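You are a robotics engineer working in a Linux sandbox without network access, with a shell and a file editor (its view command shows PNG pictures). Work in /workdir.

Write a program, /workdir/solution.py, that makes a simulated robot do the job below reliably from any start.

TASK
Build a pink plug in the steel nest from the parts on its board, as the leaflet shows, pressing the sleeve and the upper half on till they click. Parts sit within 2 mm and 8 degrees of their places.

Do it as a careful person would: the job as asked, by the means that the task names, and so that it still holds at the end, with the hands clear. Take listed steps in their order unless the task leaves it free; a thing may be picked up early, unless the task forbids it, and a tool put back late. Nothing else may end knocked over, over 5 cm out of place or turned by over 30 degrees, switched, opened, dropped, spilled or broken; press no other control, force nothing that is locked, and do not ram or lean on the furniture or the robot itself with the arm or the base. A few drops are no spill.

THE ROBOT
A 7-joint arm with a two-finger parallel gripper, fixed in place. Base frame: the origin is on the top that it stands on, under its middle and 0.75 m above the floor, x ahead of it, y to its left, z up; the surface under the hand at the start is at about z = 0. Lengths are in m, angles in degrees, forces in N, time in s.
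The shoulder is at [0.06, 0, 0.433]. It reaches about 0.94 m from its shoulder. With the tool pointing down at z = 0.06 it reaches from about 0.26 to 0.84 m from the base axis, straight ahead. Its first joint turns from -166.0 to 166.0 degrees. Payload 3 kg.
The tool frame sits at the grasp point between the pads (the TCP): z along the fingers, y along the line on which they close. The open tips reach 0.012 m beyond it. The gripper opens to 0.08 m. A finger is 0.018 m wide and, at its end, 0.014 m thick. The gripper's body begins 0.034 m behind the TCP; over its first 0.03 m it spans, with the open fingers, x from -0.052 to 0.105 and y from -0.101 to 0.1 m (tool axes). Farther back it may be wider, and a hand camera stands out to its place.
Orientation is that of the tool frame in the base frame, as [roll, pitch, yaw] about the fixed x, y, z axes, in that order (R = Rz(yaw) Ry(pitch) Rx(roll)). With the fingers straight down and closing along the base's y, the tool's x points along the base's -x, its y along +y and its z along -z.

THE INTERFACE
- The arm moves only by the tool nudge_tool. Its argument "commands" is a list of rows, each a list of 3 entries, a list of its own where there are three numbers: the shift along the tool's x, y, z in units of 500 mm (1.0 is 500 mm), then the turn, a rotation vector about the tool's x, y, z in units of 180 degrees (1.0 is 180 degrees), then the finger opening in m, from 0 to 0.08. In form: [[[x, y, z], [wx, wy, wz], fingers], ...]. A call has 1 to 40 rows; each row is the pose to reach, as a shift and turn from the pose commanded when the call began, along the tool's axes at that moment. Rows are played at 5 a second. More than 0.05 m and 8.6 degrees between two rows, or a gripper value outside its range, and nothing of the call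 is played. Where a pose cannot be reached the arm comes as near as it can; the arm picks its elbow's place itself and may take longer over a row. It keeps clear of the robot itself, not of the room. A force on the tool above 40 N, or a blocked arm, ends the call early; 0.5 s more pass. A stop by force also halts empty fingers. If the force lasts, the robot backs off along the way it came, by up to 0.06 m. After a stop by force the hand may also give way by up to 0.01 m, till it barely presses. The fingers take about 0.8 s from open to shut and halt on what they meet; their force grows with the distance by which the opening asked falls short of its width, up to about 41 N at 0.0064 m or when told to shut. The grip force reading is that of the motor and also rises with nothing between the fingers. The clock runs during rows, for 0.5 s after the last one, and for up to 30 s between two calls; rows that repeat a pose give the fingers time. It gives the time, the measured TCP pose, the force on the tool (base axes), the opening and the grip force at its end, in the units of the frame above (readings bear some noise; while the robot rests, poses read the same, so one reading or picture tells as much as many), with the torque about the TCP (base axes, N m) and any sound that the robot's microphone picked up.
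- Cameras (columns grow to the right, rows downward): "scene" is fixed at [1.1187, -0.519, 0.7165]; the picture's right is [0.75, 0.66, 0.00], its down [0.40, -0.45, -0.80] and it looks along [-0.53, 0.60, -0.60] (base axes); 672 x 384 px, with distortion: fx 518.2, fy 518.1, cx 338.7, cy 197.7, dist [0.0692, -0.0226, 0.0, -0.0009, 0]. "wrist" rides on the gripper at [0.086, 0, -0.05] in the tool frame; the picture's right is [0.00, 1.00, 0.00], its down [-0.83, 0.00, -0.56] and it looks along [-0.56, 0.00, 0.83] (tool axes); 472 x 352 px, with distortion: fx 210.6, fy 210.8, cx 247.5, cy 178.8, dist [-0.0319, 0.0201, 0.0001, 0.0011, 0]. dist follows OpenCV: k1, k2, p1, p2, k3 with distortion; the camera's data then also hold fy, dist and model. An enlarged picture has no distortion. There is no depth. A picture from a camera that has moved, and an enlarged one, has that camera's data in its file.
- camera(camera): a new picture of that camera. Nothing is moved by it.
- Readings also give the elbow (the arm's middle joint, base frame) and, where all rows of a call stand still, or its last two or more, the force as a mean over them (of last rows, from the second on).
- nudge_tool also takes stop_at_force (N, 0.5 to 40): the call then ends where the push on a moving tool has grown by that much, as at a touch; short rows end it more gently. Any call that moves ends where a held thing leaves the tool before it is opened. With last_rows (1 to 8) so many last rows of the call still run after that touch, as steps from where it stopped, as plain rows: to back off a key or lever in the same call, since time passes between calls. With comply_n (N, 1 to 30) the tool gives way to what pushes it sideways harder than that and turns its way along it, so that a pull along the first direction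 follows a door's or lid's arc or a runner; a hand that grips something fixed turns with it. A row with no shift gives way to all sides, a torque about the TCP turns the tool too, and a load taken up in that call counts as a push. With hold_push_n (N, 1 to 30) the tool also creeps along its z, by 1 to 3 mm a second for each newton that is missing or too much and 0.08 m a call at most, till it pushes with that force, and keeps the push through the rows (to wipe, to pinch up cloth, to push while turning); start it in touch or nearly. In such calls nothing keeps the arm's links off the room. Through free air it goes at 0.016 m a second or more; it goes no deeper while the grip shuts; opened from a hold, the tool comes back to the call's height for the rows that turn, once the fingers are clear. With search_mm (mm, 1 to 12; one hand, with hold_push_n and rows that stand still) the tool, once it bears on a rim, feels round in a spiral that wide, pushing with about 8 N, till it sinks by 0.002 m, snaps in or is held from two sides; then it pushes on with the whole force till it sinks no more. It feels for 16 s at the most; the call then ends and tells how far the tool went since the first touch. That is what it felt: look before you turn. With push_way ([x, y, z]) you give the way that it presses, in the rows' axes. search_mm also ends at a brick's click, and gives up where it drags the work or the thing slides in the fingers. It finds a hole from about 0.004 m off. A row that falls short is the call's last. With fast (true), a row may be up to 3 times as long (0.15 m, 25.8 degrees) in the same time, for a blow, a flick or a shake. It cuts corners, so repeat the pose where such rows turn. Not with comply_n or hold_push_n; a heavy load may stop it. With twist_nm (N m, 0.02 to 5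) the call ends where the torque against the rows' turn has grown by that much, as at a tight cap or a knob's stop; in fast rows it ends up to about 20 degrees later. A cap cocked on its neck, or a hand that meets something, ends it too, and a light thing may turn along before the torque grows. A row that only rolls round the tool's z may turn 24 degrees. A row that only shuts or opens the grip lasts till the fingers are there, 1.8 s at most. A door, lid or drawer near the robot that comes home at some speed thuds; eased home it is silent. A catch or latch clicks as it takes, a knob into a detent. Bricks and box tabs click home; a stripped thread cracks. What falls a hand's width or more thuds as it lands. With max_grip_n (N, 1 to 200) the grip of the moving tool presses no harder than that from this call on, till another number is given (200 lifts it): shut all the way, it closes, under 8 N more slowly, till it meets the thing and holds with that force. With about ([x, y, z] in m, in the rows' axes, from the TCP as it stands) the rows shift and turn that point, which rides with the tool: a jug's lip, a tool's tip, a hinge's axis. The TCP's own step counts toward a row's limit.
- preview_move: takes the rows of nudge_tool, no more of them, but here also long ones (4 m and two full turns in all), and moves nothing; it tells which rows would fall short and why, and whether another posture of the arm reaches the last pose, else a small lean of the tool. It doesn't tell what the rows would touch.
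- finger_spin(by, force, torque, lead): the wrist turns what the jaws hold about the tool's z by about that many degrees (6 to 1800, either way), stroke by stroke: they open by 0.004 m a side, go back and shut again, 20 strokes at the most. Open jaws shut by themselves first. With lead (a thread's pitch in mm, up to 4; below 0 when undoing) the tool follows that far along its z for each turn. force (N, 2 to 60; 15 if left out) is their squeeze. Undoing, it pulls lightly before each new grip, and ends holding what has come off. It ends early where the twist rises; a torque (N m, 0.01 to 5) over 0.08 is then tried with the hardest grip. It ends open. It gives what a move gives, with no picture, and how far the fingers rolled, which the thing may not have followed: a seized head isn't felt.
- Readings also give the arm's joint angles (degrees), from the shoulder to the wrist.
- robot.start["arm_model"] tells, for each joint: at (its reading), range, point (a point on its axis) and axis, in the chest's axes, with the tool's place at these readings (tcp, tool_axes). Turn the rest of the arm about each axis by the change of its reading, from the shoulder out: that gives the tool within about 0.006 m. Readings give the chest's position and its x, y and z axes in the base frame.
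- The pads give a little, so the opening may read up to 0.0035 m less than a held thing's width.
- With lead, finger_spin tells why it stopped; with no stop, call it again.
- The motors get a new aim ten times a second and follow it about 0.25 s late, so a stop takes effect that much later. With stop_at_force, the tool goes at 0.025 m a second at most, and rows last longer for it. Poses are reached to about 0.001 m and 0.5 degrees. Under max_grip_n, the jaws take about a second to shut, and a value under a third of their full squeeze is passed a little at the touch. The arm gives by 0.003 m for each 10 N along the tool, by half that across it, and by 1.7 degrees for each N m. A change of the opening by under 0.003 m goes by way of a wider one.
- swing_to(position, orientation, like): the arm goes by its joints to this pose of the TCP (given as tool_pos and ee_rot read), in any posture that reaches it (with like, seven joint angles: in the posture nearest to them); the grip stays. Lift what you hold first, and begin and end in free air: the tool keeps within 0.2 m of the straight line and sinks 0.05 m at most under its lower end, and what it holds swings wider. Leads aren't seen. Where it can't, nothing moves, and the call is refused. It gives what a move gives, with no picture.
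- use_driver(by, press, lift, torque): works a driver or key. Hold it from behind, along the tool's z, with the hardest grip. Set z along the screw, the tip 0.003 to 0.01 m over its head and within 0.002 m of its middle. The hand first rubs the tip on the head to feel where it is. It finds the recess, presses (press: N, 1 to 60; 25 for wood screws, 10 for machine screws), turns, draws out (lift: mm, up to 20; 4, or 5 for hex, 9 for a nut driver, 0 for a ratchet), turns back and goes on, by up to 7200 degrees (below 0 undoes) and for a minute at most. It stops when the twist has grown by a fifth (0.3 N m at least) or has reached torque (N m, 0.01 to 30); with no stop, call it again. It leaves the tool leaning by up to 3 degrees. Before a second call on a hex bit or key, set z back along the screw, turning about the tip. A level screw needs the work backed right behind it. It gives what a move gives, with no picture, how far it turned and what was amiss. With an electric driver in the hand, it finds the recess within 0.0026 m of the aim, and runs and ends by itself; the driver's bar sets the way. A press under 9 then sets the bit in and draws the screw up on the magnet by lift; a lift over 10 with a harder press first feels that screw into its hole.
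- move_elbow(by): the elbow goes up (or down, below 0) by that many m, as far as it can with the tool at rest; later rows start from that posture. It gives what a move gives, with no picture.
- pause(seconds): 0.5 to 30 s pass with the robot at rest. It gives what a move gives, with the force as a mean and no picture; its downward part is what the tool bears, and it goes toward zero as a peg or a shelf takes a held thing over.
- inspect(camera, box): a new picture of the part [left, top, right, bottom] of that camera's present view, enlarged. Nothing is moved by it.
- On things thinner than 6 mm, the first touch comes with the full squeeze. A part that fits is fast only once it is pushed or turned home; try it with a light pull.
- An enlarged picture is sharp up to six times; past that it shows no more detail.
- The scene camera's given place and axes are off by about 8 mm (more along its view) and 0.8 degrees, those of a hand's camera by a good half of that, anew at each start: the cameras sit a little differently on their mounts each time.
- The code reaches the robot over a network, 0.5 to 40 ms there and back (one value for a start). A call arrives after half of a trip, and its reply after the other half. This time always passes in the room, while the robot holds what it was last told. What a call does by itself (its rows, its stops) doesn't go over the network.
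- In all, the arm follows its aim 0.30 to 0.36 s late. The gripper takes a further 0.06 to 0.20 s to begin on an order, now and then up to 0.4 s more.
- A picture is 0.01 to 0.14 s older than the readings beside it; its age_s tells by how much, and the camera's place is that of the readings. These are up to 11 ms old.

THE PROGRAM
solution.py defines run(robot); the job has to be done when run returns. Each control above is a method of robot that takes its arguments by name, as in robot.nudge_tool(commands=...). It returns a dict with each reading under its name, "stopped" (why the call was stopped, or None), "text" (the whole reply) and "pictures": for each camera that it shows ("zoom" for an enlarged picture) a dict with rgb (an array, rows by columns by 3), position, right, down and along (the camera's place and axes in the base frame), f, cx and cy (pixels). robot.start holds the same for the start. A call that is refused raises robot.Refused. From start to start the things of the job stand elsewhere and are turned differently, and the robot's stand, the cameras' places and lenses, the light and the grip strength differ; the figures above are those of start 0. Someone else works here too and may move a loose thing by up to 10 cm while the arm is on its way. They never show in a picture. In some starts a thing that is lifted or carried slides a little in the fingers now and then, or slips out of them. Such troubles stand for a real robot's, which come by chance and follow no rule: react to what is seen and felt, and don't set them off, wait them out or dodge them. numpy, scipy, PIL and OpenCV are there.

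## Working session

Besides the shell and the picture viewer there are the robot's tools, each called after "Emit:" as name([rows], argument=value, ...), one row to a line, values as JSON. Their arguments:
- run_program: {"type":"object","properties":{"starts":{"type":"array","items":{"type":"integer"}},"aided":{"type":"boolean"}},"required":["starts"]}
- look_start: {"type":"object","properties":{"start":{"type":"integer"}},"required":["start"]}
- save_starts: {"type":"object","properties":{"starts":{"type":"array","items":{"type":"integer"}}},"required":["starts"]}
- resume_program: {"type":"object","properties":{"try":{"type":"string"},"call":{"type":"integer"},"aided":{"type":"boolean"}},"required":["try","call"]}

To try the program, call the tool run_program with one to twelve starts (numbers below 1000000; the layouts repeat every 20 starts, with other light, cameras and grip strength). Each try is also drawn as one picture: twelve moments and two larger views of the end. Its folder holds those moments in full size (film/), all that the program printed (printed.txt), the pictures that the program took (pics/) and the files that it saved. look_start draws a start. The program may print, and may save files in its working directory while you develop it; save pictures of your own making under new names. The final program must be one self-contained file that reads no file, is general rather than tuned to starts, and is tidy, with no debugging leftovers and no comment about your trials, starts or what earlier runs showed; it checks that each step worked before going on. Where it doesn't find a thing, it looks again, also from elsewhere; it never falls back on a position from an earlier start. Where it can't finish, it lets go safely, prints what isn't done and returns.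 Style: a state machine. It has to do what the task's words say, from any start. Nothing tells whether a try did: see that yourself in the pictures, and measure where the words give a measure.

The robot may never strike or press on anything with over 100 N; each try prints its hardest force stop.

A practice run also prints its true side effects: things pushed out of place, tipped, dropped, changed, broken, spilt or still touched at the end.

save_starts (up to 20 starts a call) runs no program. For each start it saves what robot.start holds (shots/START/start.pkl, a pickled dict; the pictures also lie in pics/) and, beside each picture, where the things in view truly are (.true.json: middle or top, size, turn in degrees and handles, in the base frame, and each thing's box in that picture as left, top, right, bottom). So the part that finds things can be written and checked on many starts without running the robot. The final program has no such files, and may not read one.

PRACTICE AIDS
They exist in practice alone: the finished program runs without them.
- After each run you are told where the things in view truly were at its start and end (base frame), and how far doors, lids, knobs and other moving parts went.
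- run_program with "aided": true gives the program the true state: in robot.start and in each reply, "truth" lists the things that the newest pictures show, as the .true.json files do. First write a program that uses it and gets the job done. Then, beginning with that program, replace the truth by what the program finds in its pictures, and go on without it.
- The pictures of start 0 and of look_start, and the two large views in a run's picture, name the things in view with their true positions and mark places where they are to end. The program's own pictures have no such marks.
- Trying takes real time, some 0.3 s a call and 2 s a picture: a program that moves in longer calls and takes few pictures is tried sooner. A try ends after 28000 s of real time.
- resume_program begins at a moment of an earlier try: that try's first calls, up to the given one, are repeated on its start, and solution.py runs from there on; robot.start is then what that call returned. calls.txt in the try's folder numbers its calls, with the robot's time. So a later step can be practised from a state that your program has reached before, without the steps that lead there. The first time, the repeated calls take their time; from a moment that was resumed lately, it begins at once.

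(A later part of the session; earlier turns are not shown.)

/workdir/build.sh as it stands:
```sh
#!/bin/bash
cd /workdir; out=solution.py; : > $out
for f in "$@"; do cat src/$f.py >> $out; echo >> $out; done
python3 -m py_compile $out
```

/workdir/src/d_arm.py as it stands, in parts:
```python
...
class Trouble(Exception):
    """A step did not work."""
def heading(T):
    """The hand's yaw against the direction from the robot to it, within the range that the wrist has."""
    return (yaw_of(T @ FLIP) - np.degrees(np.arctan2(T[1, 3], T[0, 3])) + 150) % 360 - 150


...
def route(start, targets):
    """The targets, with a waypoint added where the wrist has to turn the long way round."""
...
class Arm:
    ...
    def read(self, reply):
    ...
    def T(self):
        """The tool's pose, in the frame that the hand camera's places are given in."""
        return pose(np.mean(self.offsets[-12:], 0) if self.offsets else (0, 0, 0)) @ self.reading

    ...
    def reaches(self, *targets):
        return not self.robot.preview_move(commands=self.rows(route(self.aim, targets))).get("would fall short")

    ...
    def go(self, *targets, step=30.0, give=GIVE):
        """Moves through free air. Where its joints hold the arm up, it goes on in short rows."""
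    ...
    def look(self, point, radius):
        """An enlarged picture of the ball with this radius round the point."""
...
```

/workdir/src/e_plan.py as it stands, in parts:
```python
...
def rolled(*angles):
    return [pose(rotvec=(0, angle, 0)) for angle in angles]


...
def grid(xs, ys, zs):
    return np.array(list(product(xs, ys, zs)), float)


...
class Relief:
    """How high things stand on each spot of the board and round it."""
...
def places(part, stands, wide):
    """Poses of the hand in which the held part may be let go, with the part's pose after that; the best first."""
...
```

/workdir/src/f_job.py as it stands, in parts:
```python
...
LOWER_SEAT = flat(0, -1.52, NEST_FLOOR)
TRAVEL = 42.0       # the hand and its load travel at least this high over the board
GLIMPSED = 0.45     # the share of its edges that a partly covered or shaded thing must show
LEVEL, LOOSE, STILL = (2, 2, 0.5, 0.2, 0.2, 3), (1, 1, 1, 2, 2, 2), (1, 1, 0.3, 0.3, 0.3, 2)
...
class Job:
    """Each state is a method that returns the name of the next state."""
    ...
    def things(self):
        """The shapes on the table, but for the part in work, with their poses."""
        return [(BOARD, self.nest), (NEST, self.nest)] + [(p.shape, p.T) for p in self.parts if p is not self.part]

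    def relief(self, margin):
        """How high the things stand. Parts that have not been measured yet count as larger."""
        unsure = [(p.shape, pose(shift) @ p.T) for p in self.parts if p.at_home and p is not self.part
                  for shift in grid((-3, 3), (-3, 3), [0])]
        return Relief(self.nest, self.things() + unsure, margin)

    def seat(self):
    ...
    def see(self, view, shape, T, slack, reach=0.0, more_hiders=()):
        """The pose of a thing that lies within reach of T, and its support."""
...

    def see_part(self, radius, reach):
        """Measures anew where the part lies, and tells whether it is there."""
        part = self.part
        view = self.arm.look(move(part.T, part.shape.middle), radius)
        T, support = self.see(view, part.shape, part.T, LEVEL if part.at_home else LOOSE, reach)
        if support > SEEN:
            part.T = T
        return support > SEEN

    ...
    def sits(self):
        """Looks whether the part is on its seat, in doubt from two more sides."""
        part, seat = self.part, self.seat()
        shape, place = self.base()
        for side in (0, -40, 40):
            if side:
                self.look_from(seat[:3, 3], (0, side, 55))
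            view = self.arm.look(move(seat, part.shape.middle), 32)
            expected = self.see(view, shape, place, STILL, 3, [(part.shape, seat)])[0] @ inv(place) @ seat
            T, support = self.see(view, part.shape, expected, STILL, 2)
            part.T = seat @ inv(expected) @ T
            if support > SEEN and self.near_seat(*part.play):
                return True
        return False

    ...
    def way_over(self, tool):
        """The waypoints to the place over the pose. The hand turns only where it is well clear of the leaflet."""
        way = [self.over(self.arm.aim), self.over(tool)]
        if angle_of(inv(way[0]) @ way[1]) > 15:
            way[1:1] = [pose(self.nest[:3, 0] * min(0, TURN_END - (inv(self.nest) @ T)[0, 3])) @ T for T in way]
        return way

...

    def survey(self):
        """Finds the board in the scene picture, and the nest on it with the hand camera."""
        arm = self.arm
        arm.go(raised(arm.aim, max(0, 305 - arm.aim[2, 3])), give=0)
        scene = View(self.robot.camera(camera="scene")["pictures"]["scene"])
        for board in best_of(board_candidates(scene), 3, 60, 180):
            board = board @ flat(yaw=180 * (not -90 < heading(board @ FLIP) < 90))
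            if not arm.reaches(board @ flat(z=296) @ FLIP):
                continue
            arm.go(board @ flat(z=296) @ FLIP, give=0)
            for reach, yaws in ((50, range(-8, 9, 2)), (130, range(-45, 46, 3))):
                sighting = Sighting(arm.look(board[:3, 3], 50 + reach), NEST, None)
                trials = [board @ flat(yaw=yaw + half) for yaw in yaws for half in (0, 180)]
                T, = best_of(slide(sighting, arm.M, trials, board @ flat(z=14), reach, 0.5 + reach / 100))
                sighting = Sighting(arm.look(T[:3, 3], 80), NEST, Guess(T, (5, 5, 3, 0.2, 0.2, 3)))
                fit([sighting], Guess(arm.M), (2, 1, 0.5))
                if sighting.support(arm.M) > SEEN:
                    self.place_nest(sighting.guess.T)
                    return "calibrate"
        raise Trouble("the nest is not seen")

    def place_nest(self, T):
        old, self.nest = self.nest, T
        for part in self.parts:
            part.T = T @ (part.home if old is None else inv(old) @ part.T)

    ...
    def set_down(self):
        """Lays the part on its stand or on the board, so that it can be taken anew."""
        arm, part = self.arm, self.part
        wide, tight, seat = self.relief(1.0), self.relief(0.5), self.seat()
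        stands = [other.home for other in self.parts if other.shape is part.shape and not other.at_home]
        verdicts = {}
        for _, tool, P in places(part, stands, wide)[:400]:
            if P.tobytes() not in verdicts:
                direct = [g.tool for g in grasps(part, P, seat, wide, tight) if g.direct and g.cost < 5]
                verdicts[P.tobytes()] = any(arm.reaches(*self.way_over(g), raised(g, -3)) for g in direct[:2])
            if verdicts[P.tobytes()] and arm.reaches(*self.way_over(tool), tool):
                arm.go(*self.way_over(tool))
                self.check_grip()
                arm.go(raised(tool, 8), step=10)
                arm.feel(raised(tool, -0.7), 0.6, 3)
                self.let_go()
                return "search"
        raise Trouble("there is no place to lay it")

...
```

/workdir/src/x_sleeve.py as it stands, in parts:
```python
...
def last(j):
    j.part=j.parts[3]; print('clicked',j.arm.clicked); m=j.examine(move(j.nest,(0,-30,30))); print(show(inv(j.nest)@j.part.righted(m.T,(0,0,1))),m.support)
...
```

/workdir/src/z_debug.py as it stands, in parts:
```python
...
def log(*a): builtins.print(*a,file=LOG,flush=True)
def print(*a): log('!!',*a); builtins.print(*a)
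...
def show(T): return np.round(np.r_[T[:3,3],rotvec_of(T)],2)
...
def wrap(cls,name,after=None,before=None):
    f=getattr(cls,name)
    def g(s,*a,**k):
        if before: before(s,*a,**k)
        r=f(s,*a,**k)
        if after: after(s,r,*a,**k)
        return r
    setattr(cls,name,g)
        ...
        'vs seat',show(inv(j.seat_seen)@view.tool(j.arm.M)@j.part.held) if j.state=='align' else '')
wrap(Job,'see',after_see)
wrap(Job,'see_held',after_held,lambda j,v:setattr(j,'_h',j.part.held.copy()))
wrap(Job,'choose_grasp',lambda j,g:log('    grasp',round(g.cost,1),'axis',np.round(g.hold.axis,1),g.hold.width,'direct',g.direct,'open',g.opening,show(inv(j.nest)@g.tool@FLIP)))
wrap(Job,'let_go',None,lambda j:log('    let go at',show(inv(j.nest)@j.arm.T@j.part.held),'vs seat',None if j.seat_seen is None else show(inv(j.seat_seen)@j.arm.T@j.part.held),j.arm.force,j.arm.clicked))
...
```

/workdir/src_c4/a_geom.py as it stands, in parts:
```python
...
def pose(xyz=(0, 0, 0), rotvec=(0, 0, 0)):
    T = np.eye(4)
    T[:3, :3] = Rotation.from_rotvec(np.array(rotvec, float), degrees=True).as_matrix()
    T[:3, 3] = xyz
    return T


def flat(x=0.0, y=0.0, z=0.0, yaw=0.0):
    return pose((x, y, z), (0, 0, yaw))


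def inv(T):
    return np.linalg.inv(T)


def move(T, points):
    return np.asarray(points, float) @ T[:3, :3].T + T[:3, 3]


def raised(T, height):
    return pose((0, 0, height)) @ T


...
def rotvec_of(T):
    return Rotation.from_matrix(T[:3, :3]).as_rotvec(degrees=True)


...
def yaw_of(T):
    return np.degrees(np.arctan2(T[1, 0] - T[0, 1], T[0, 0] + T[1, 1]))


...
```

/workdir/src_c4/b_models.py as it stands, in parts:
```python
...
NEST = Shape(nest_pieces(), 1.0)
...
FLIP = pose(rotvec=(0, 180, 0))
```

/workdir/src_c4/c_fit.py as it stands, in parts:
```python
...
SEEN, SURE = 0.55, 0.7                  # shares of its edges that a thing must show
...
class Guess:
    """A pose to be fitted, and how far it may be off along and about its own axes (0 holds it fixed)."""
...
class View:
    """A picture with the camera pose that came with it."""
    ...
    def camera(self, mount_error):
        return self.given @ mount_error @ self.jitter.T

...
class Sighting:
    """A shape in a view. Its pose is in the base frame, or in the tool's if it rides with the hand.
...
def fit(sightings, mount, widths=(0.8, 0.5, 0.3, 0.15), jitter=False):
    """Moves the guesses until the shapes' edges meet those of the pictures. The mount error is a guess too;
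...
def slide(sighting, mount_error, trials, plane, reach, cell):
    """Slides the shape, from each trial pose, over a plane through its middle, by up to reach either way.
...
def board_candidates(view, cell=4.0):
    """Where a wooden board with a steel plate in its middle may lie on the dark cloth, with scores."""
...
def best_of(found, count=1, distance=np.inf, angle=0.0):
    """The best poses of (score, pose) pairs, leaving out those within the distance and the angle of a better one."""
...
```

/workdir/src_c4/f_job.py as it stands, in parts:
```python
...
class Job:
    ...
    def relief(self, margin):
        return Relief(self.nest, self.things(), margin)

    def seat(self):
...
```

```bash
cd /workdir && cat > t19.py <<'E'
import pickle,json,glob,sys,time
exec(''.join(open(f'src/{f}.py').read()+'\n' for f in 'a_geom b_models c_fit d_arm e_plan f_job'.split()))
np.set_printoptions(suppress=True,linewidth=200)
LAY={2:(410,20,0),3:(340,-240,-45),10:(340,-240,-45),11:(269,-240,-45),12:(276,375,45),13:(460,20,0),14:(460,20,0),19:(460,20,0)}
def truth(s): return LAY.get(s%20,(460,70,0))
STARTS=sorted(int(d.split('/')[1]) for d in glob.glob('shots/*') )
def load(s): return pickle.load(open(f'shots/{s}/start.pkl','rb'))
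def good(T,s):
    x,y,a=truth(s); return np.hypot(T[0,3]-x,T[1,3]-y)<50 and abs((yaw_of(T)-a+90)%180-90)<9
if __name__=='__main__':
    for s in STARTS:
        d=load(s); out=[]
        for cam in ('scene','wrist'):
            f=board_candidates(View(d['pictures'][cam]))
            g=max([sc for sc,T in f if good(T,s)],default=0); b=max([sc for sc,T in f if np.hypot(T[0,3]-truth(s)[0],T[1,3]-truth(s)[1])>60],default=0)
            out.append((round(g,2),round(b,2)))
        if min(g-b for g,b in out)<0.08: print(s,out,np.round(d['tool_pos'],2),np.round(d['pictures']['scene']['position'],2))
E
python3 t19.py
```

```text
11 [(0.68, 0.46), (0, 0.41)] [ 0.45 -0.17  0.32] [ 0.57 -1.14  0.61]
17 [(0.63, 0.37), (0.47, 0.44)] [ 0.47 -0.12  0.31] [ 1.14 -0.58  0.62]
40 [(0.71, 0.42), (0.55, 0.56)] [ 0.37 -0.25  0.26] [ 1.22 -0.45  0.7 ]
42 [(0.49, 0.44), (0.52, 0.47)] [0.49 0.27 0.33] [ 1.2  -0.46  0.61]
45 [(0.75, 0.48), (0.6, 0.57)] [ 0.37 -0.22  0.28] [ 1.17 -0.38  0.79]
48 [(0.38, 0.49), (0.54, 0.44)] [ 0.46 -0.1   0.29] [1.33 0.56 0.41]
51 [(0.73, 0.4), (0.36, 0.34)] [ 0.43 -0.33  0.34] [ 0.48 -1.12  0.7 ]
63 [(0.67, 0.45), (0, 0.55)] [ 0.48 -0.09  0.33] [ 0.62 -1.38  0.86]
66 [(0.74, 0.47), (0, 0.48)] [ 0.49 -0.28  0.27] [ 1.24 -0.36  0.76]
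68 [(0.52, 0.44), (0, 0.49)] [ 0.43 -0.28  0.27] [ 0.05 -0.64  0.55]
72 [(0.75, 0.48), (0, 0.45)] [0.47 0.12 0.35] [0.45 1.16 0.75]
73 [(0.73, 0.45), (0, 0.48)] [ 0.42 -0.23  0.26] [ 1.45 -0.51  0.98]
78 [(0.78, 0.45), (0.46, 0.44)] [0.38 0.4  0.27] [ 1.16 -0.28  0.82]
82 [(0.51, 0.38), (0.59, 0.55)] [0.41 0.32 0.3 ] [ 1.45 -0.71  0.69]
87 [(0, 0.53), (0.67, 0.34)] [ 0.48 -0.06  0.32] [ 1.63 -0.38  0.79]
92 [(0.55, 0.41), (0, 0.43)] [0.45 0.18 0.29] [0.58 1.3  0.47]
97 [(0.69, 0.38), (0, 0.51)] [ 0.49 -0.23  0.33] [ 1.2  -0.52  0.64]
102 [(0.68, 0.42), (0.46, 0.39)] [ 0.5 -0.1  0.3] [ 1.04 -0.51  0.78]
112 [(0.51, 0.45), (0.75, 0.49)] [-0.04  0.41  0.31] [-0.46  0.26  0.36]
123 [(0, 0.53), (0.71, 0.36)] [ 0.25 -0.41  0.28] [ 0.65 -1.14  0.63]
128 [(0.64, 0.4), (0.49, 0.43)] [ 0.42 -0.28  0.3 ] [-0.    0.53  0.5 ]
129 [(0.69, 0.42), (0.3, 0.49)] [ 0.46 -0.29  0.26] [ 1.12 -0.39  0.85]
132 [(0, 0.47), (0, 0.38)] [0.46 0.32 0.34] [-0.42  0.37  0.33]
134 [(0.76, 0.38), (0.55, 0.54)] [0.52 0.22 0.26] [ 1.09 -0.45  0.79]
```

```bash
cd /workdir && python3 - <<'E'
import cv2,numpy as np
rows=[]
for ss in ((87,123,132),(68,92,112)):
    rows.append(np.hstack([cv2.resize(cv2.imread(f'shots/{s}/pics/000_scene.png'),(588,336)) for s in ss]))
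    rows.append(np.hstack([cv2.copyMakeBorder(cv2.resize(cv2.imread(f'shots/{s}/pics/000_wrist.png'),(400,298)),0,0,0,188,cv2.BORDER_CONSTANT) for s in ss]))
cv2.imwrite('v.png',np.vstack(rows))
E
```

```text
(no output)
```

View /workdir/v.png

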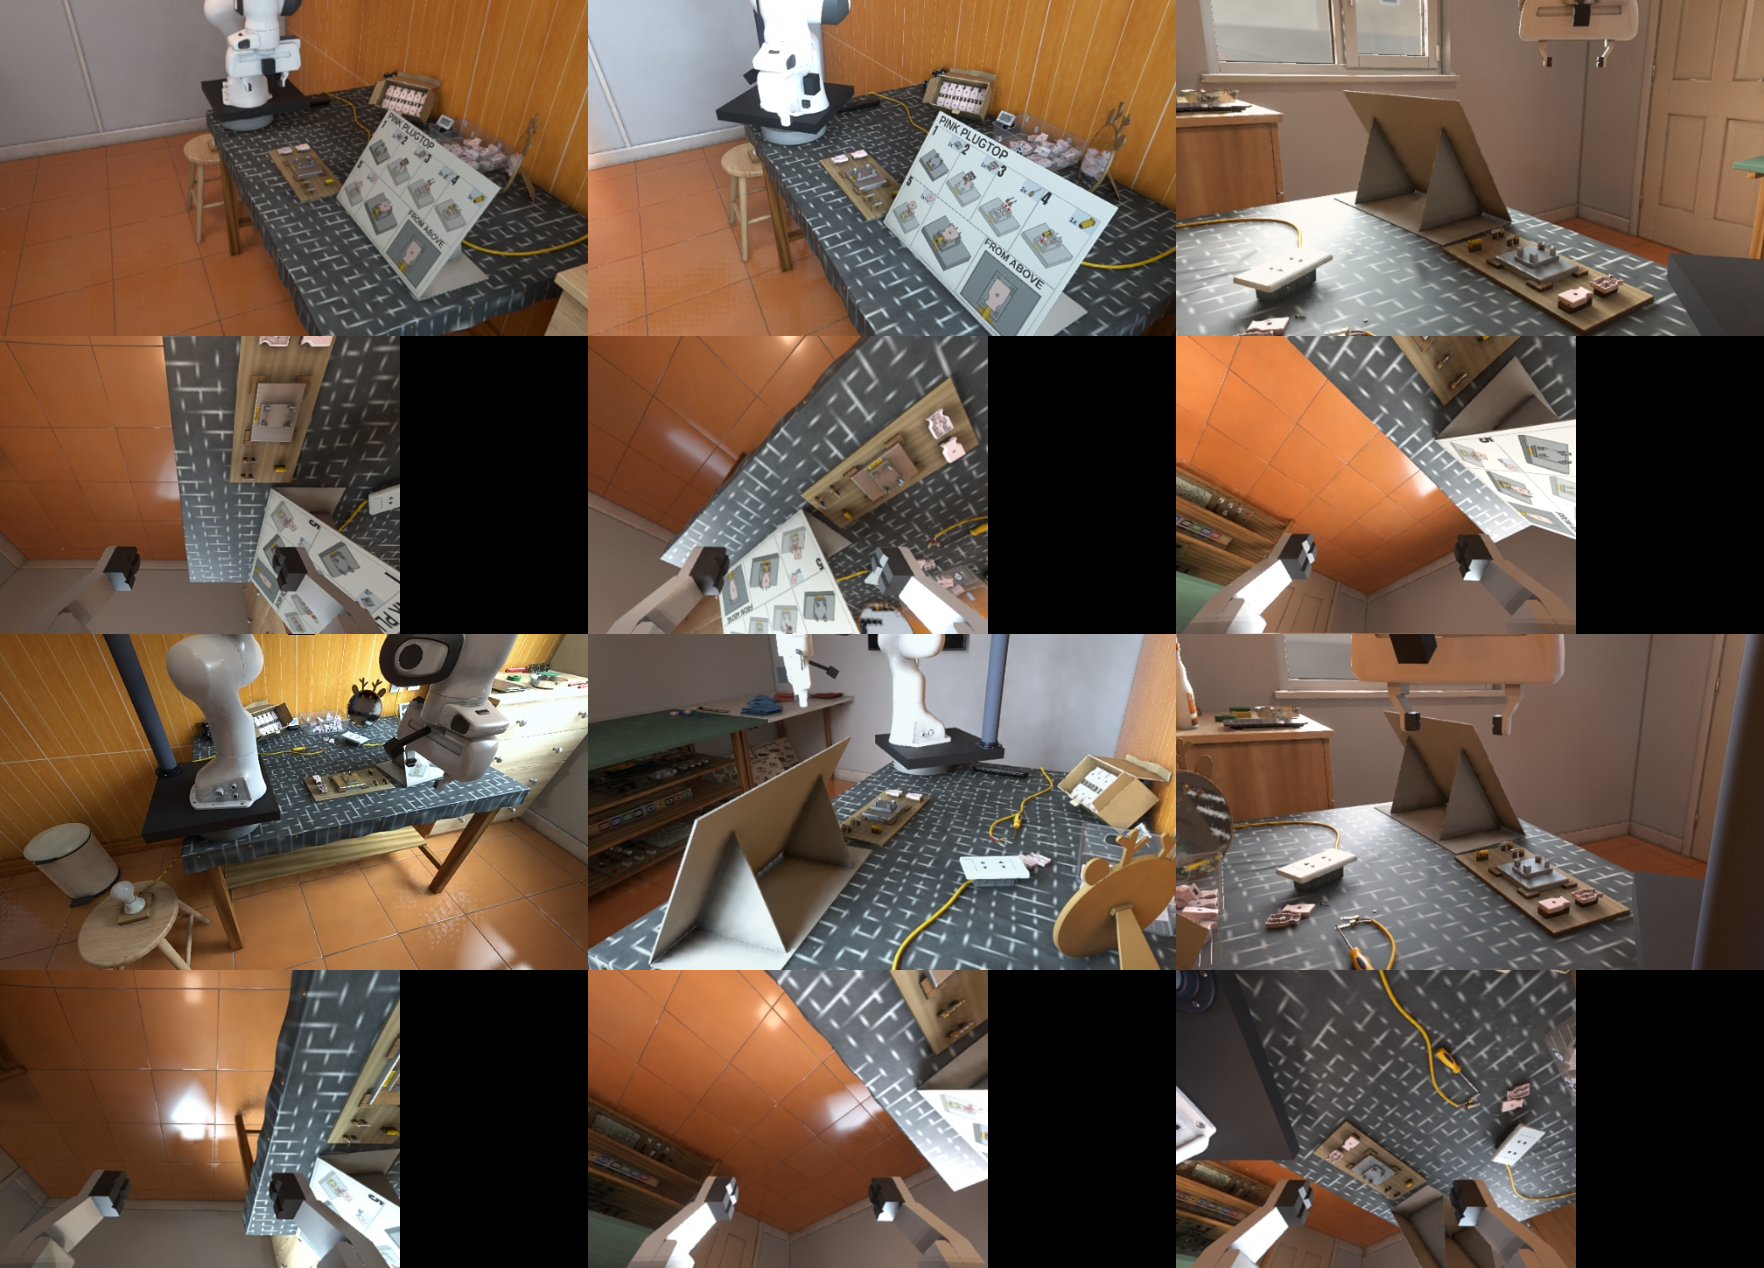

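```bash
cd /workdir && sed -n 5,20p runs/026_start51/log.txt | cut -c1-130; head -16 runs/024_start31/log.txt | cut -c1-130; sed -n 1,24p runs/026_start51/calls.txt | cut -c1-200; python3 -c "
import pickle
for s in (51,11,71,91,111,131,52,72):
    d=pickle.load(open(f'shots/{s}/start.pkl','rb')); print(s,d['tool_pos'],d['ee_rot'],d['joint angles'],d['elbow'])"
```

```text
      preview row 2, 3, 4, 5 (row 2: the arm would meet the robot's body; short by 0.039 m and 0.0 degrees; another posture 
      preview row 4, 5, 6, 7, 8 (row 4: the arm would meet the robot's body; short by 0.008 m and 36.0 degrees; another post
      preview row 2, 3, 4, 5 (row 2: the arm would meet the robot's body; short by 0.037 m and 3.0 degrees; another posture 
      preview row 2, 3, 4, 5 (row 2: the arm would meet the robot's body; short by 0.038 m and 3.0 degrees; another posture 
      preview row 4, 5, 6, 7, 8 (row 4: the arm would meet the robot's body; short by 0.045 m and 192.0 degrees; another pos
      preview row 4, 5, 6, 7, 8 (row 4: the arm would meet the robot's body; short by 0.007 m and 32.0 degrees; another post
      preview row 3, 4, 5, 6, 7 (row 3: the arm would meet the robot's body; short by 0.037 m and 6.0 degrees; another postu
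      preview row 4, 5, 6, 7, 8, 9 (row 4: the arm would meet the robot's body; short by 0.046 m and 195.0 degrees; another 
      preview row 3, 4, 5 (row 3: the arm would meet the robot's body; short by 0.038 m and 6.0 degrees; no clear posture re
      preview row 4, 5, 6 (row 4: the arm would meet the robot's body; short by 0.007 m and 27.0 degrees; no clear posture r
      preview row 3, 4, 5 (row 3: the arm would meet the robot's body; short by 0.036 m and 8.0 degrees; no clear posture re
      preview row 4, 5, 6 (row 4: the arm would meet the robot's body; short by 0.047 m and 195.0 degrees; no clear posture 
      preview row 4, 5, 6 (row 4: the arm would meet the robot's body; short by 0.005 m and 9.0 degrees; no clear posture re
!! lower half, approach: the hand cannot get at it
recover [lower half] call 28 t 16.6 cpu 2
approach [lower half] call 30 t 19.8 cpu 2
survey [lower half] call 0 t 0 cpu 1
calibrate [lower half] call 6 t 4.7 cpu 1
    mount [ 0.77  0.83  2.23  0.13  0.12 -0.06] nest [ 269.34 -240.86    8.86    0.23   -0.1   -44.85]
approach [lower half] call 15 t 17.0 cpu 2
      preview row 2, 3, 4, 5 (row 2: the arm would meet the robot's body; short by 0.042 m and 0.0 degrees; another posture 
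      preview row 4, 5, 6, 7, 8 (row 4: the arm would meet the robot's body; short by 0.008 m and 36.0 degrees; another post
      preview row 2, 3, 4, 5 (row 2: the arm would meet the robot's body; short by 0.035 m and 3.0 degrees; another posture 
      preview row 2, 3, 4, 5 (row 2: the arm would meet the robot's body; short by 0.046 m and 3.0 degrees; another posture 
      preview row 4, 5, 6, 7, 8, 9 (row 4: the arm would meet the robot's body; short by 0.046 m and 193.0 degrees; another 
      preview row 4, 5, 6, 7, 8 (row 4: the arm would meet the robot's body; short by 0.007 m and 32.0 degrees; another post
      preview row 5 (row 5: the arm would meet the robot's body; short by 0.022 m and 0.0 degrees; another posture of the ar
      preview row 3, 4, 5, 6, 7 (row 3: the arm would meet the robot's body; short by 0.035 m and 5.0 degrees; another postu
      preview row 4, 5, 6, 7, 8, 9 (row 4: the arm would meet the robot's body; short by 0.047 m and 195.0 degrees; another 
      preview row 5 (row 5: the arm would meet the robot's body; short by 0.025 m and 0.0 degrees; another posture of the ar
      preview row 5 (row 5: the arm would meet the robot's body; short by 0.008 m and 0.0 degrees; another posture of the ar
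      preview row 3, 4, 5, 6, 7 (row 3: the arm would meet the robot's body; short by 0.026 m and 18.0 degrees; another post
1 1.3 s nudge_tool
2 1.3 s camera
3 1.7 s preview_move
4 4.2 s nudge_tool
5 4.2 s inspect
6 4.3 s inspect
7 7.0 s nudge_tool
8 7.1 s inspect
9 7.2 s inspect
10 7.3 s preview_move
11 10.8 s nudge_tool
12 10.8 s inspect
13 10.9 s preview_move
14 16.6 s nudge_tool
15 16.6 s inspect
16 16.9 s preview_move
17 16.9 s preview_move
18 16.9 s preview_move
19 16.9 s preview_move
20 16.9 s preview_move
21 16.9 s preview_move
22 16.9 s preview_move
23 16.9 s preview_move
24 16.9 s preview_move
51 [0.4269, -0.331, 0.3379] [180.0, 0.0, -179.9] [-41.0, -1.9, -1.0, 135.7, 0.0, 46.1, -42.0] [0.111, -0.0482, 0.7485]
11 [0.4535, -0.1739, 0.3222] [-180.0, 0.0, -180.0] [18.2, -14.1, -42.9, 148.1, -14.0, 43.2, -13.5] [0.0597, -0.0611, 0.7555]
71 [0.3653, -0.3196, 0.2615] [180.0, 0.0, -180.0] [-46.2, -0.5, -0.2, 148.4, 0.0, 32.1, -46.4] [0.1135, -0.056, 0.7515]
91 [0.3688, -0.3151, 0.3418] [180.0, 0.0, -179.9] [-45.0, -10.9, -0.7, 145.3, -0.2, 45.6, -45.5] [0.0753, -0.0137, 0.7596]
111 [0.3487, -0.3373, 0.2786] [180.0, 0.0, -179.9] [-48.6, -2.6, -0.8, 147.6, -0.1, 35.1, -49.4] [0.1036, -0.0522, 0.7514]
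131 [0.286, -0.3469, 0.2836] [180.0, 0.0, 180.0] [-56.9, -8.0, -0.1, 152.9, 0.0, 35.1, -57.0] [0.0795, -0.035, 0.7592]
52 [0.1907, 0.412, 0.3243] [-180.0, 0.0, 180.0] [71.2, -10.4, 1.2, 147.9, 0.3, 42.5, 72.2] [0.0641, 0.0233, 0.7578]
72 [0.4709, 0.1161, 0.3468] [180.0, 0.0, -180.0] [14.1, -13.8, 1.7, 147.5, 0.6, 46.3, 15.4] [0.0659, 0.0025, 0.7591]
```

```bash
cd /workdir && cat > src/x_reach.py <<'E'
def approach(j):
    a=j.arm; log(a.robot.last['joint angles'])
    for part in (j.parts[0],j.parts[4]):
      for yaw in (180,90,-90):
        for lean in (-20,-10,0,10,15,20,30,40):
          for roll in ((0,) if yaw==180 else (0,10,20)):
            if yaw!=180 and lean not in(0,-20,20): continue
            c=move(part.T,(0,0,4)); T=pose(c)@pose(rotvec=rotvec_of(j.nest))@pose(rotvec=(0,roll,0))@flat(yaw=yaw)@FLIP@rolled(lean)[0]@flat(0,0,-13)
            way=[*j.way_over(T),raised(T,-3)]
            r=a.robot.r.preview_move(commands=a.rows(route(a.aim,way)))
            log(part.name[:3],yaw,lean,roll,'out' if (T[:2,2]@T[:2,3])<0 else 'in',len(route(a.aim,way)),str(r.get('would fall short'))[:400])
    log(r['text'])
    return None
Job.approach=approach
E
./build.sh a_geom b_models c_fit d_arm e_plan f_job z_debug x_reach
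```

```text
(no output)
```

Emit:
run_program(starts=[51])

```text
start 51: the program ran to its end; ended at 17 s after 67 calls; force stops 0; side effects: none; picture: runs/032_start51/film.png
truly, at the start (base frame, m): lower plug half middle [0.169, -0.178, 0.023], turned -45.0 degrees; terminal pin middle [0.312, -0.333, 0.024], turned -45.0 degrees; terminal pin middle [0.342, -0.362, 0.024], turned -45.0 degrees; cord sleeve middle [0.375, -0.297, 0.024], turned -45.0 degrees; upper plug half middle [0.215, -0.132, 0.023], turned -45.0 degrees; plug leaflet middle [0.592, -0.486, 0.133], turned -49.0 degrees; steel plug nest middle [0.269, -0.24, 0.027], turned -45.0 degrees; plug work board middle [0.269, -0.24, 0.011], turned -45.0 degrees; socket box middle [0.631, -0.135, 0.019], turned -16.0 degrees
truly, at the end (base frame, m): lower plug half middle [0.169, -0.178, 0.023], turned -45.0 degrees; terminal pin middle [0.312, -0.333, 0.024], turned -45.0 degrees; terminal pin middle [0.342, -0.362, 0.024], turned -45.0 degrees; cord sleeve middle [0.375, -0.297, 0.024], turned -45.0 degrees; upper plug half middle [0.215, -0.132, 0.023], turned -45.0 degrees; steel plug nest middle [0.269, -0.24, 0.027], turned -45.0 degrees; plug work board middle [0.269, -0.24, 0.011], turned -45.0 degrees; stripped lead end middle [0.467, -0.033, 0.003], turned -30.0 degrees; plug pin middle [0.509, -0.034, 0.002], turned -167.0 degrees; plug pin middle [0.505, -0.015, 0.002], turned 36.0 degrees; yellow screwdriver middle [0.459, 0.042, 0.008], turned -41.0 degrees; socket box middle [0.631, -0.135, 0.019], turned -16.0 degrees; plug cover middle [0.596, -0.031, 0.004], turned 105.0 degrees; pink plug body middle [0.597, 0.0, 0.004], turned -67.0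 degrees; plug leaflet middle [0.592, -0.486, 0.133], turned -49.0 degrees
```

```bash
cd /workdir && sed "s/the arm would meet the robot's body/BODY/; s/another posture of the arm/OTHER/; s/ degrees/d/g; s/ (1 is at the shoulder)//" runs/027_start51/log.txt | cut -c1-210 | tail -n +4 | grep -v "^upp.* -\?90 " 
```

```text
sed: can't read runs/027_start51/log.txt: No such file or directory
```

```bash
cd /workdir && sed "s/the arm would meet the robot's body/BODY/; s/another posture of the arm/OTHER/; s/ degrees/d/g; s/ (1 is at the shoulder)//; s/reaches the last pose/reaches/" runs/032_start51/log.txt | cut -c1-190 | tail -n +4 | grep -v "^upp.* -\?90 " 
```

```text
[-41.9, 25.0, -11.4, 162.2, -34.8, -8.3, -62.6]
low 180 -20 0 out 5 None
low 180 -10 0 out 5 None
low 180 0 0 out 5 row 5 (row 5: BODY; short by 0.024 m and 0.0d; no clear posture reaches from here; it does with the tool turned by [11.0, -11.0, 0.0]d about the base axes)
low 180 10 0 in 5 row 3, 4, 5 (row 3: BODY; short by 0.01 m and 7.0d; no clear posture reaches from here; it does with the tool turned by [10.0, -10.0, 3.0]d about the base axes)
low 180 15 0 in 5 row 3, 4, 5 (row 3: BODY; short by 0.016 m and 11.0d; no clear posture reaches from here; it does with the tool turned by [15.0, 0.0, 3.0]d about the base axes)
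low 180 20 0 in 5 row 3, 4, 5 (row 3: BODY; short by 0.021 m and 15.0d; no clear posture reaches from here; it does with the tool turned by [20.0, -20.0, 10.0]d about the base axes)
low 180 30 0 in 5 row 3, 4, 5 (row 3: joint 5 at its end; short by 0.032 m and 23.0d; no clear posture reaches from here; it does with the tool turned by [28.0, 2.0, 11.0]d about the base ax
low 180 40 0 in 5 row 3, 4, 5 (row 3: joint 5 at its end; short by 0.051 m and 36.0d; no clear posture reaches from here)
low 90 -20 0 out 5 row 3, 4, 5 (row 3: BODY; short by 0.029 m and 4.0d; no clear posture reaches from here; it does with the tool turned by [20.0, 20.0, 10.0]d about the base axes)
low 90 -20 10 out 5 row 5 (row 5: BODY; short by 0.024 m and 0.0d; no clear posture reaches from here; it does with the tool turned by [11.0, 9.0, 5.0]d about the base axes)
low 90 -20 20 out 5 None
low 90 0 0 out 3 row 2, 3 (row 2: BODY; short by 0.033 m and 0.0d; no clear posture reaches from here; it does with the tool turned by [21.0, 21.0, 0.0]d about the base axes)
low 90 0 10 out 3 row 3 (row 3: BODY; short by 0.027 m and 0.0d; no clear posture reaches from here; it does with the tool turned by [21.0, 21.0, 0.0]d about the base axes)
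low 90 0 20 out 5 row 5 (row 5: BODY; short by 0.015 m and 0.0d; no clear posture reaches from here; it does with the tool turned by [11.0, 11.0, 0.0]d about the base axes)
low 90 20 0 in 5 row 3, 4, 5 (row 3: BODY; short by 0.037 m and 6.0d; no clear posture reaches from here)
low 90 20 10 out 5 row 5 (row 5: BODY; short by 0.034 m and 0.0d; no clear posture reaches from here; it does with the tool turned by [-2.0, 30.0, -3.0]d about the base axes)
low 90 20 20 out 5 row 5 (row 5: BODY; short by 0.021 m and 0.0d; no clear posture reaches from here; it does with the tool turned by [9.0, 11.0, -5.0]d about the base axes)
low -90 -20 0 in 6 row 4, 5, 6 (row 4: BODY; short by 0.016 m and 25.0d; no clear posture reaches from here)
low -90 -20 10 out 6 row 6 (row 6: BODY; short by 0.031 m and 0.0d; no clear posture reaches from here; it does with the tool turned by [19.0, 21.0, -10.0]d about the base axes)
low -90 -20 20 out 6 row 6 (row 6: BODY; short by 0.018 m and 0.0d; no clear posture reaches from here; it does with the tool turned by [9.0, 11.0, -5.0]d about the base axes)
low -90 0 0 out 6 row 4, 5, 6 (row 4: BODY; short by 0.013 m and 20.0d; no clear posture reaches from here; it does with the tool turned by [21.0, 21.0, 0.0]d about the base axes)
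low -90 0 10 out 6 row 6 (row 6: BODY; short by 0.024 m and 0.0d; no clear posture reaches from here; it does with the tool turned by [21.0, 21.0, 0.0]d about the base axes)
low -90 0 20 out 6 row 6 (row 6: BODY; short by 0.012 m and 0.0d; no clear posture reaches from here; it does with the tool turned by [11.0, 11.0, 0.0]d about the base axes)
low -90 20 0 out 6 row 4, 5, 6 (row 4: BODY; short by 0.008 m and 12.0d; no clear posture reaches from here; it does with the tool turned by [20.0, 20.0, 10.0]d about the base axes)
low -90 20 10 out 6 row 4, 6 (row 4: BODY; short by 0.046 m and 194.0d; no clear posture reaches from here; it does with the tool turned by [11.0, 9.0, 5.0]d about the base axes)
low -90 20 20 out 6 row 4, 6 (row 4: BODY; short by 0.045 m and 191.0d; OTHER reaches)
upp 180 -20 0 out 5 None
upp 180 -10 0 out 5 None
upp 180 0 0 in 5 None
upp 180 10 0 in 5 None
upp 180 15 0 in 5 None
upp 180 20 0 in 5 row 5 (row 5: joint 5 at its end; short by 0.031 m and 0.0d; no clear posture reaches from here; it does with the tool turned by [-10.0, 10.0, -5.0]d about the base axes)
upp 180 30 0 in 5 row 3, 4, 5 (row 3: joint 5 at its end; short by 0.024 m and 19.0d; no clear posture reaches from here; it does with the tool turned by [2.0, 28.0, -10.0]d about the base a
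upp 180 40 0 in 5 row 3, 4, 5 (row 3: joint 5 at its end; short by 0.033 m and 25.0d; no clear posture reaches from here; it does with the tool turned by [21.0, 21.0, 0.0]d about the base ax
would fall short: row 4, 5, 6 (row 4: BODY; short by 0.037 m and 175.0d; no clear posture reaches from here; it does with the tool turned by [11.0, 9.0, 5.0]d about the base axes)
```

```bash
cd /workdir && python3 - <<'E'
def sub(path, old, new):
    s=open(path).read()
    assert s.count(old)==1, (path, old, s.count(old))
    open(path,'w').write(s.replace(old,new))
p='src/f_job.py'
sub(p,'''        """How high the things stand. Parts that have not been measured yet count as larger."""
        unsure = [(p.shape, pose(shift) @ p.T) for p in self.parts if p.at_home and p is not self.part
                  for shift in grid((-3, 3), (-3, 3), [0])]
        return Relief(self.nest, self.things() + unsure, margin)
''','''        return Relief(self.nest, self.things(), margin)
''')
sub(p,"places(part, stands, wide)[:400]","places(part, stands, self.relief(2.5))[:400]")
s=open(p).read()
a=s.index("    def survey(self):"); b=s.index("    def place_nest(self, T):")
s=s[:a]+'''    def survey(self):
        """Looks for the board from high up, in one direction after the other, and for the nest on it."""
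        arm = self.arm
        arm.go(raised(arm.aim, max(0, 305 - arm.aim[2, 3])), give=0)
        ahead = np.clip(np.degrees(np.arctan2(arm.aim[1, 3], arm.aim[0, 3])), -55, 55)
        for bearing in (ahead, 0, 55, -55):
            arm.go(flat(yaw=bearing) @ LOOKOUT, give=0)
            view = View(self.robot.camera(camera="wrist")["pictures"]["wrist"])
            for board in best_of(board_candidates(view), 3, 60, 180):
                board, support = self.see_nest(board)
                above = board @ flat(0, 0, 296, 180 * (not -90 < heading(board @ FLIP) < 90)) @ FLIP
                if support > GLIMPSED and arm.reaches(above):
                    arm.go(above, give=0)
                    nest, support = self.see_nest(board)
                    if support > SEEN:
                        self.place_nest(nest)
                        return "calibrate"
        raise Trouble("the nest is not seen")

'''+s[b:]
open(p,'w').write(s)
sub(p,'''    def see_part(self, radius, reach):''','''    def see_nest(self, T):
        """The pose of the nest, if it lies near T and either way round, and its support."""
        arm = self.arm
        trials = [T @ flat(yaw=yaw + half) for yaw in range(-10, 11, 2) for half in (0, 180)]
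        T, = best_of(slide(Sighting(arm.look(T[:3, 3], 110), NEST, None), arm.M, trials, T @ flat(z=14), 50, 1.0))
        sighting = Sighting(arm.look(T[:3, 3], 80), NEST, Guess(T, (5, 5, 3, 0.2, 0.2, 3)))
        fit([sighting], Guess(arm.M), (2, 1, 0.5))
        return sighting.guess.T, sighting.support(arm.M)

    def see_part(self, radius, reach):''')
sub(p,'''TRAVEL = 42.0 ''','''LOOKOUT = pose((440, 0, 380), (0, 25, 0)) @ FLIP     # from here the hand camera overlooks the table
TRAVEL = 42.0 ''')
sub(p,'''            expected = self.see(view, shape, place, STILL, 3, [(part.shape, seat)])[0] @ inv(place) @ seat
''','''            expected = self.see(view, shape, place, STILL, 3, [(part.shape, seat)])[0] @ inv(place) @ seat
''')
sub('src/z_debug.py',"wrap(Job,'see',after_see)\n","wrap(Job,'see',after_see)\nwrap(Job,'see_nest',lambda j,r,T:log('    nest?',show(T),show(r[0]),round(r[1],2)))\n")
E
sed -n '/def sits/,/def spots/p' src/f_job.py; for s in 40 42 46 49; do echo == $s; grep -A2 "^check \[\(lower\|sleeve\|first\|second\)" runs/026_start$s/log.txt | grep see | cut -c1-80;  sed -n '/^grasp \[upper/,$p' runs/026_start$s/log.txt | grep -B3 -A3 "^insert" | grep -v "see\|settle\|^--"| cut -c1-150; done
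```

```text
    def sits(self):
        """Looks whether the part is on its seat, in doubt from two more sides."""
        part, seat = self.part, self.seat()
        shape, place = self.base()
        for side in (0, -40, 40):
            if side:
                self.look_from(seat[:3, 3], (0, side, 55))
            view = self.arm.look(move(seat, part.shape.middle), 32)
            expected = self.see(view, shape, place, STILL, 3, [(part.shape, seat)])[0] @ inv(place) @ seat
            T, support = self.see(view, part.shape, expected, STILL, 2)
            part.T = seat @ inv(expected) @ T
            if support > SEEN and self.near_seat(*part.play):
                return True
        return False

    def spots(self, tile, known):
== 40
    see 7 nest [ 0.08  1.08  0.12 -0.05  0.02 -0.16] 0.66
    see 8 low [-0.2  -0.79 22.64  0.22 -0.02  0.04] 0.8
    see 23 low [-0.39 -1.52 22.68 -0.06 -0.02 -0.3 ] 0.72
    see 24 pin [ 5.72 21.1  24.79 -0.07 -0.01  0.71] 0.89
    see 35 low [ 0.28 -1.44 22.7   0.11 -0.01  0.13] 0.67
    see 36 pin [-6.26 21.36 24.89  0.13 -0.01  0.06] 0.87
    see 45 low [ 1.34 -0.9  22.59  0.23 -0.03  0.26] 0.6
    see 46 slv [  1.8  -30.19  30.47   0.21  -0.02   0.43] 0.82
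align [upper half] call 167 t 210.5 cpu 10
    held 51 [-0.01  0.01  0.08 -0.17  0.32 -0.04] 0.64 bite 2.74 gap 27.3 vs seat [ 0.03  0.5  -8.33  0.13  0.36 -0.09]
insert [upper half] call 169 t 212.0 cpu 10
      call 170 216.1 F [-0.6, -0.4, -1.0] z 0.0528 gap 0.0273 snap stopped in row 17: the force on the tool changed by as much 
    let go at [   0.1    -2.14   39.82    0.94 -179.45   -0.14] vs seat [-0.53  0.02 -0.18  0.11  0.34 -0.13] [-0.6 -0.4 -1. ] True
push_home [upper half] call 173 t 220.6 cpu 10
== 42
    see 13 nest [-0.21  0.01  0.11 -0.04  0.    0.05] 0.9
    see 14 low [-0.21 -1.34 22.11 -0.07 -0.02 -0.38] 0.81
    see 21 low [-0.21 -1.15 22.13 -0.03  0.01  0.03] 0.71
    see 22 pin [ 6.09 21.19 24.15 -0.02  0.01 -0.46] 0.93
    see 29 low [-0.24 -1.81 21.97 -0.1   0.13 -0.22] 0.75
    see 30 pin [-6.76 20.07 24.01 -0.09  0.13 -0.81] 0.89
    see 39 low [ 0.39 -1.8  21.99 -0.11  0.02 -0.06] 0.65
    see 40 slv [  0.44 -30.93  30.02  -0.07   0.02  -1.  ] 0.93
    held 47 [-0.01 -0.08  0.03 -0.24  0.21  0.03] 0.73 bite 2.19 gap 27.3 vs seat [-0.04  0.26 -7.66 -0.24  0.29  0.1 ]
insert [upper half] call 150 t 174.7 cpu 11
      call 151 177.5 F [-0.7, -0.1, 0.2] z 0.057 gap 0.0273 None stopped in row 10: the force on the tool changed by as much 
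!! upper half, insert: it does not go in
recover [upper half] call 152 t 178.8 cpu 11
align [upper half] call 158 t 183.1 cpu 11
    held 51 [-0.03  0.18 -0.08  0.57  0.34  0.01] 0.67 bite 2.23 gap 27.3 vs seat [ 0.32  0.23 -8.37  0.56  0.    0.06]
insert [upper half] call 160 t 184.6 cpu 12
      call 161 188.0 F [-0.4, 0.2, 1.9] z 0.0555 gap 0.0273 None stopped in row 13: the force on the tool changed by as much 
!! upper half, insert: it does not go in
recover [upper half] call 161 t 188.0 cpu 12
    held 67 [-0.01 -0.02 -0.02  0.04  0.04  0.01] 0.74 bite 2.17 gap 27.5 vs seat [ 0.11  0.07 -8.24  0.06 -0.08  0.11]
insert [upper half] call 239 t 311.5 cpu 56
      call 240 314.9 F [0.1, -0.8, 0.6] z 0.0547 gap 0.0275 None stopped in row 13: the force on the tool changed by as much 
      call 241 316.1 F [-0.77, -0.44, 2.68] z 0.0545 gap 0.0275 None 
    let go at [  0.55  -1.39  39.71   0.37 179.96  -0.47] vs seat [ 0.05  0.15 -1.98  0.13 -0.04  0.2 ] [-0.77 -0.44  2.68] False
== 46
    see 7 nest [ 0.15 -0.11  0.28 -0.04 -0.   -0.03] 0.8
    see 8 low [-0.13 -1.6  22.38 -0.04 -0.05  0.01] 0.85
    see 21 low [ 0.2  -1.49 22.23 -0.18 -0.09 -0.15] 0.75
    see 22 pin [ 6.16 20.67 24.21 -0.21 -0.09  1.53] 0.9
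    see 37 low [ 0.55 -2.06 22.13 -0.15 -0.05  0.09] 0.76
    see 38 pin [-5.9  20.61 24.11 -0.14 -0.06 -0.08] 0.9
    see 51 low [ 0.82 -1.58 22.1  -0.04 -0.03  0.01] 0.67
    see 52 slv [  1.07 -30.7   30.06  -0.01  -0.03  -0.39] 0.88
    held 59 [-0.01 -0.05  0.01 -0.12  0.07 -0.03] 0.77 bite 1.99 gap 27.0 vs seat [ 0.45 -0.   -8.62  0.04  0.3  -0.03]
insert [upper half] call 192 t 226.2 cpu 11
      call 193 228.9 F [-0.1, -0.2, 0.1] z 0.0576 gap 0.027 None stopped in row 10: the force on the tool changed by as much 
      call 194 230.2 F [-0.51, -0.2, 2.6] z 0.0575 gap 0.027 None 
!! upper half, insert: it does not go in
align [upper half] call 200 t 234.7 cpu 12
    held 63 [-0.01  0.03  0.02 -0.07  0.02  0.01] 0.89 bite 2.07 gap 27.0 vs seat [ 0.32  0.26 -7.58  0.08  0.01 -0.06]
insert [upper half] call 202 t 236.2 cpu 12
      call 203 238.8 F [0.0, 0.4, 0.9] z 0.0581 gap 0.027 None stopped in row 9: the force on the tool changed by as much a
!! upper half, insert: it does not go in
recover [upper half] call 204 t 240.1 cpu 12
    held 79 [ 0.   -0.01 -0.01  0.06 -0.02  0.02] 0.8 bite 2.22 gap 27.1 vs seat [-0.04  0.12 -8.21  0.23 -0.26  0.09]
insert [upper half] call 259 t 311.2 cpu 28
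      call 260 315.3 F [-0.2, 0.1, -0.6] z 0.0538 gap 0.027 snap stopped in row 16: the force on the tool changed by as much 
    let go at [  0.51  -2.32  39.3    0.21 179.77  -0.43] vs seat [ 0.08 -0.42 -0.8   0.24 -0.25  0.12] [-0.2  0.1 -0.6] True
push_home [upper half] call 263 t 319.9 cpu 28
== 49
    see 7 nest [-0.07  0.07  0.12 -0.11 -0.08 -0.05] 0.88
    see 8 low [ 0.36 -1.19 22.08 -0.17 -0.09  0.17] 0.9
    see 17 low [ 0.01 -1.99 22.02 -0.1  -0.06 -0.58] 0.77
    see 18 pin [ 6.69 19.79 24.08 -0.1  -0.06 -0.76] 0.87
    see 31 low [ 0.68 -1.07 21.92 -0.1  -0.   -0.16] 0.73
    see 32 pin [-6.14 21.08 23.95 -0.1   0.    0.11] 0.89
    see 41 low [ 0.54 -0.99 21.92 -0.09 -0.02 -0.11] 0.69
    see 42 slv [  0.47 -30.18  30.    -0.07  -0.02  -0.13] 0.92
    held 51 [ 0.09  0.18  0.12 -0.13 -0.18  0.22] 0.77 bite 2.63 gap 27.1 vs seat [ 0.45  0.03 -8.09  0.07 -0.28  0.15]
insert [upper half] call 161 t 192.6 cpu 10
      call 162 196.1 F [0.0, 0.0, 1.4] z 0.0549 gap 0.0271 None stopped in row 14: the force on the tool changed by as much 
!! upper half, insert: it does not go in
recover [upper half] call 163 t 197.4 cpu 10
    held 57 [ 0.04  0.01  0.01 -0.02 -0.04  0.05] 0.76 bite 2.7 gap 27.1 vs seat [ 0.02  0.1  -7.7   0.14 -0.19  0.07]
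insert [upper half] call 174 t 206.7 cpu 11
      call 175 210.7 F [0.3, 1.0, 1.3] z 0.0527 gap 0.0271 snap stopped in row 16: the force on the tool changed by as much 
    let go at [  0.46  -1.61  38.44  -0.12 179.82  -0.58] vs seat [ 0.11 -0.23 -0.44  0.29 -0.16  0.06] [0.3 1.  1.3] True
push_home [upper half] call 178 t 215.1 cpu 11
```

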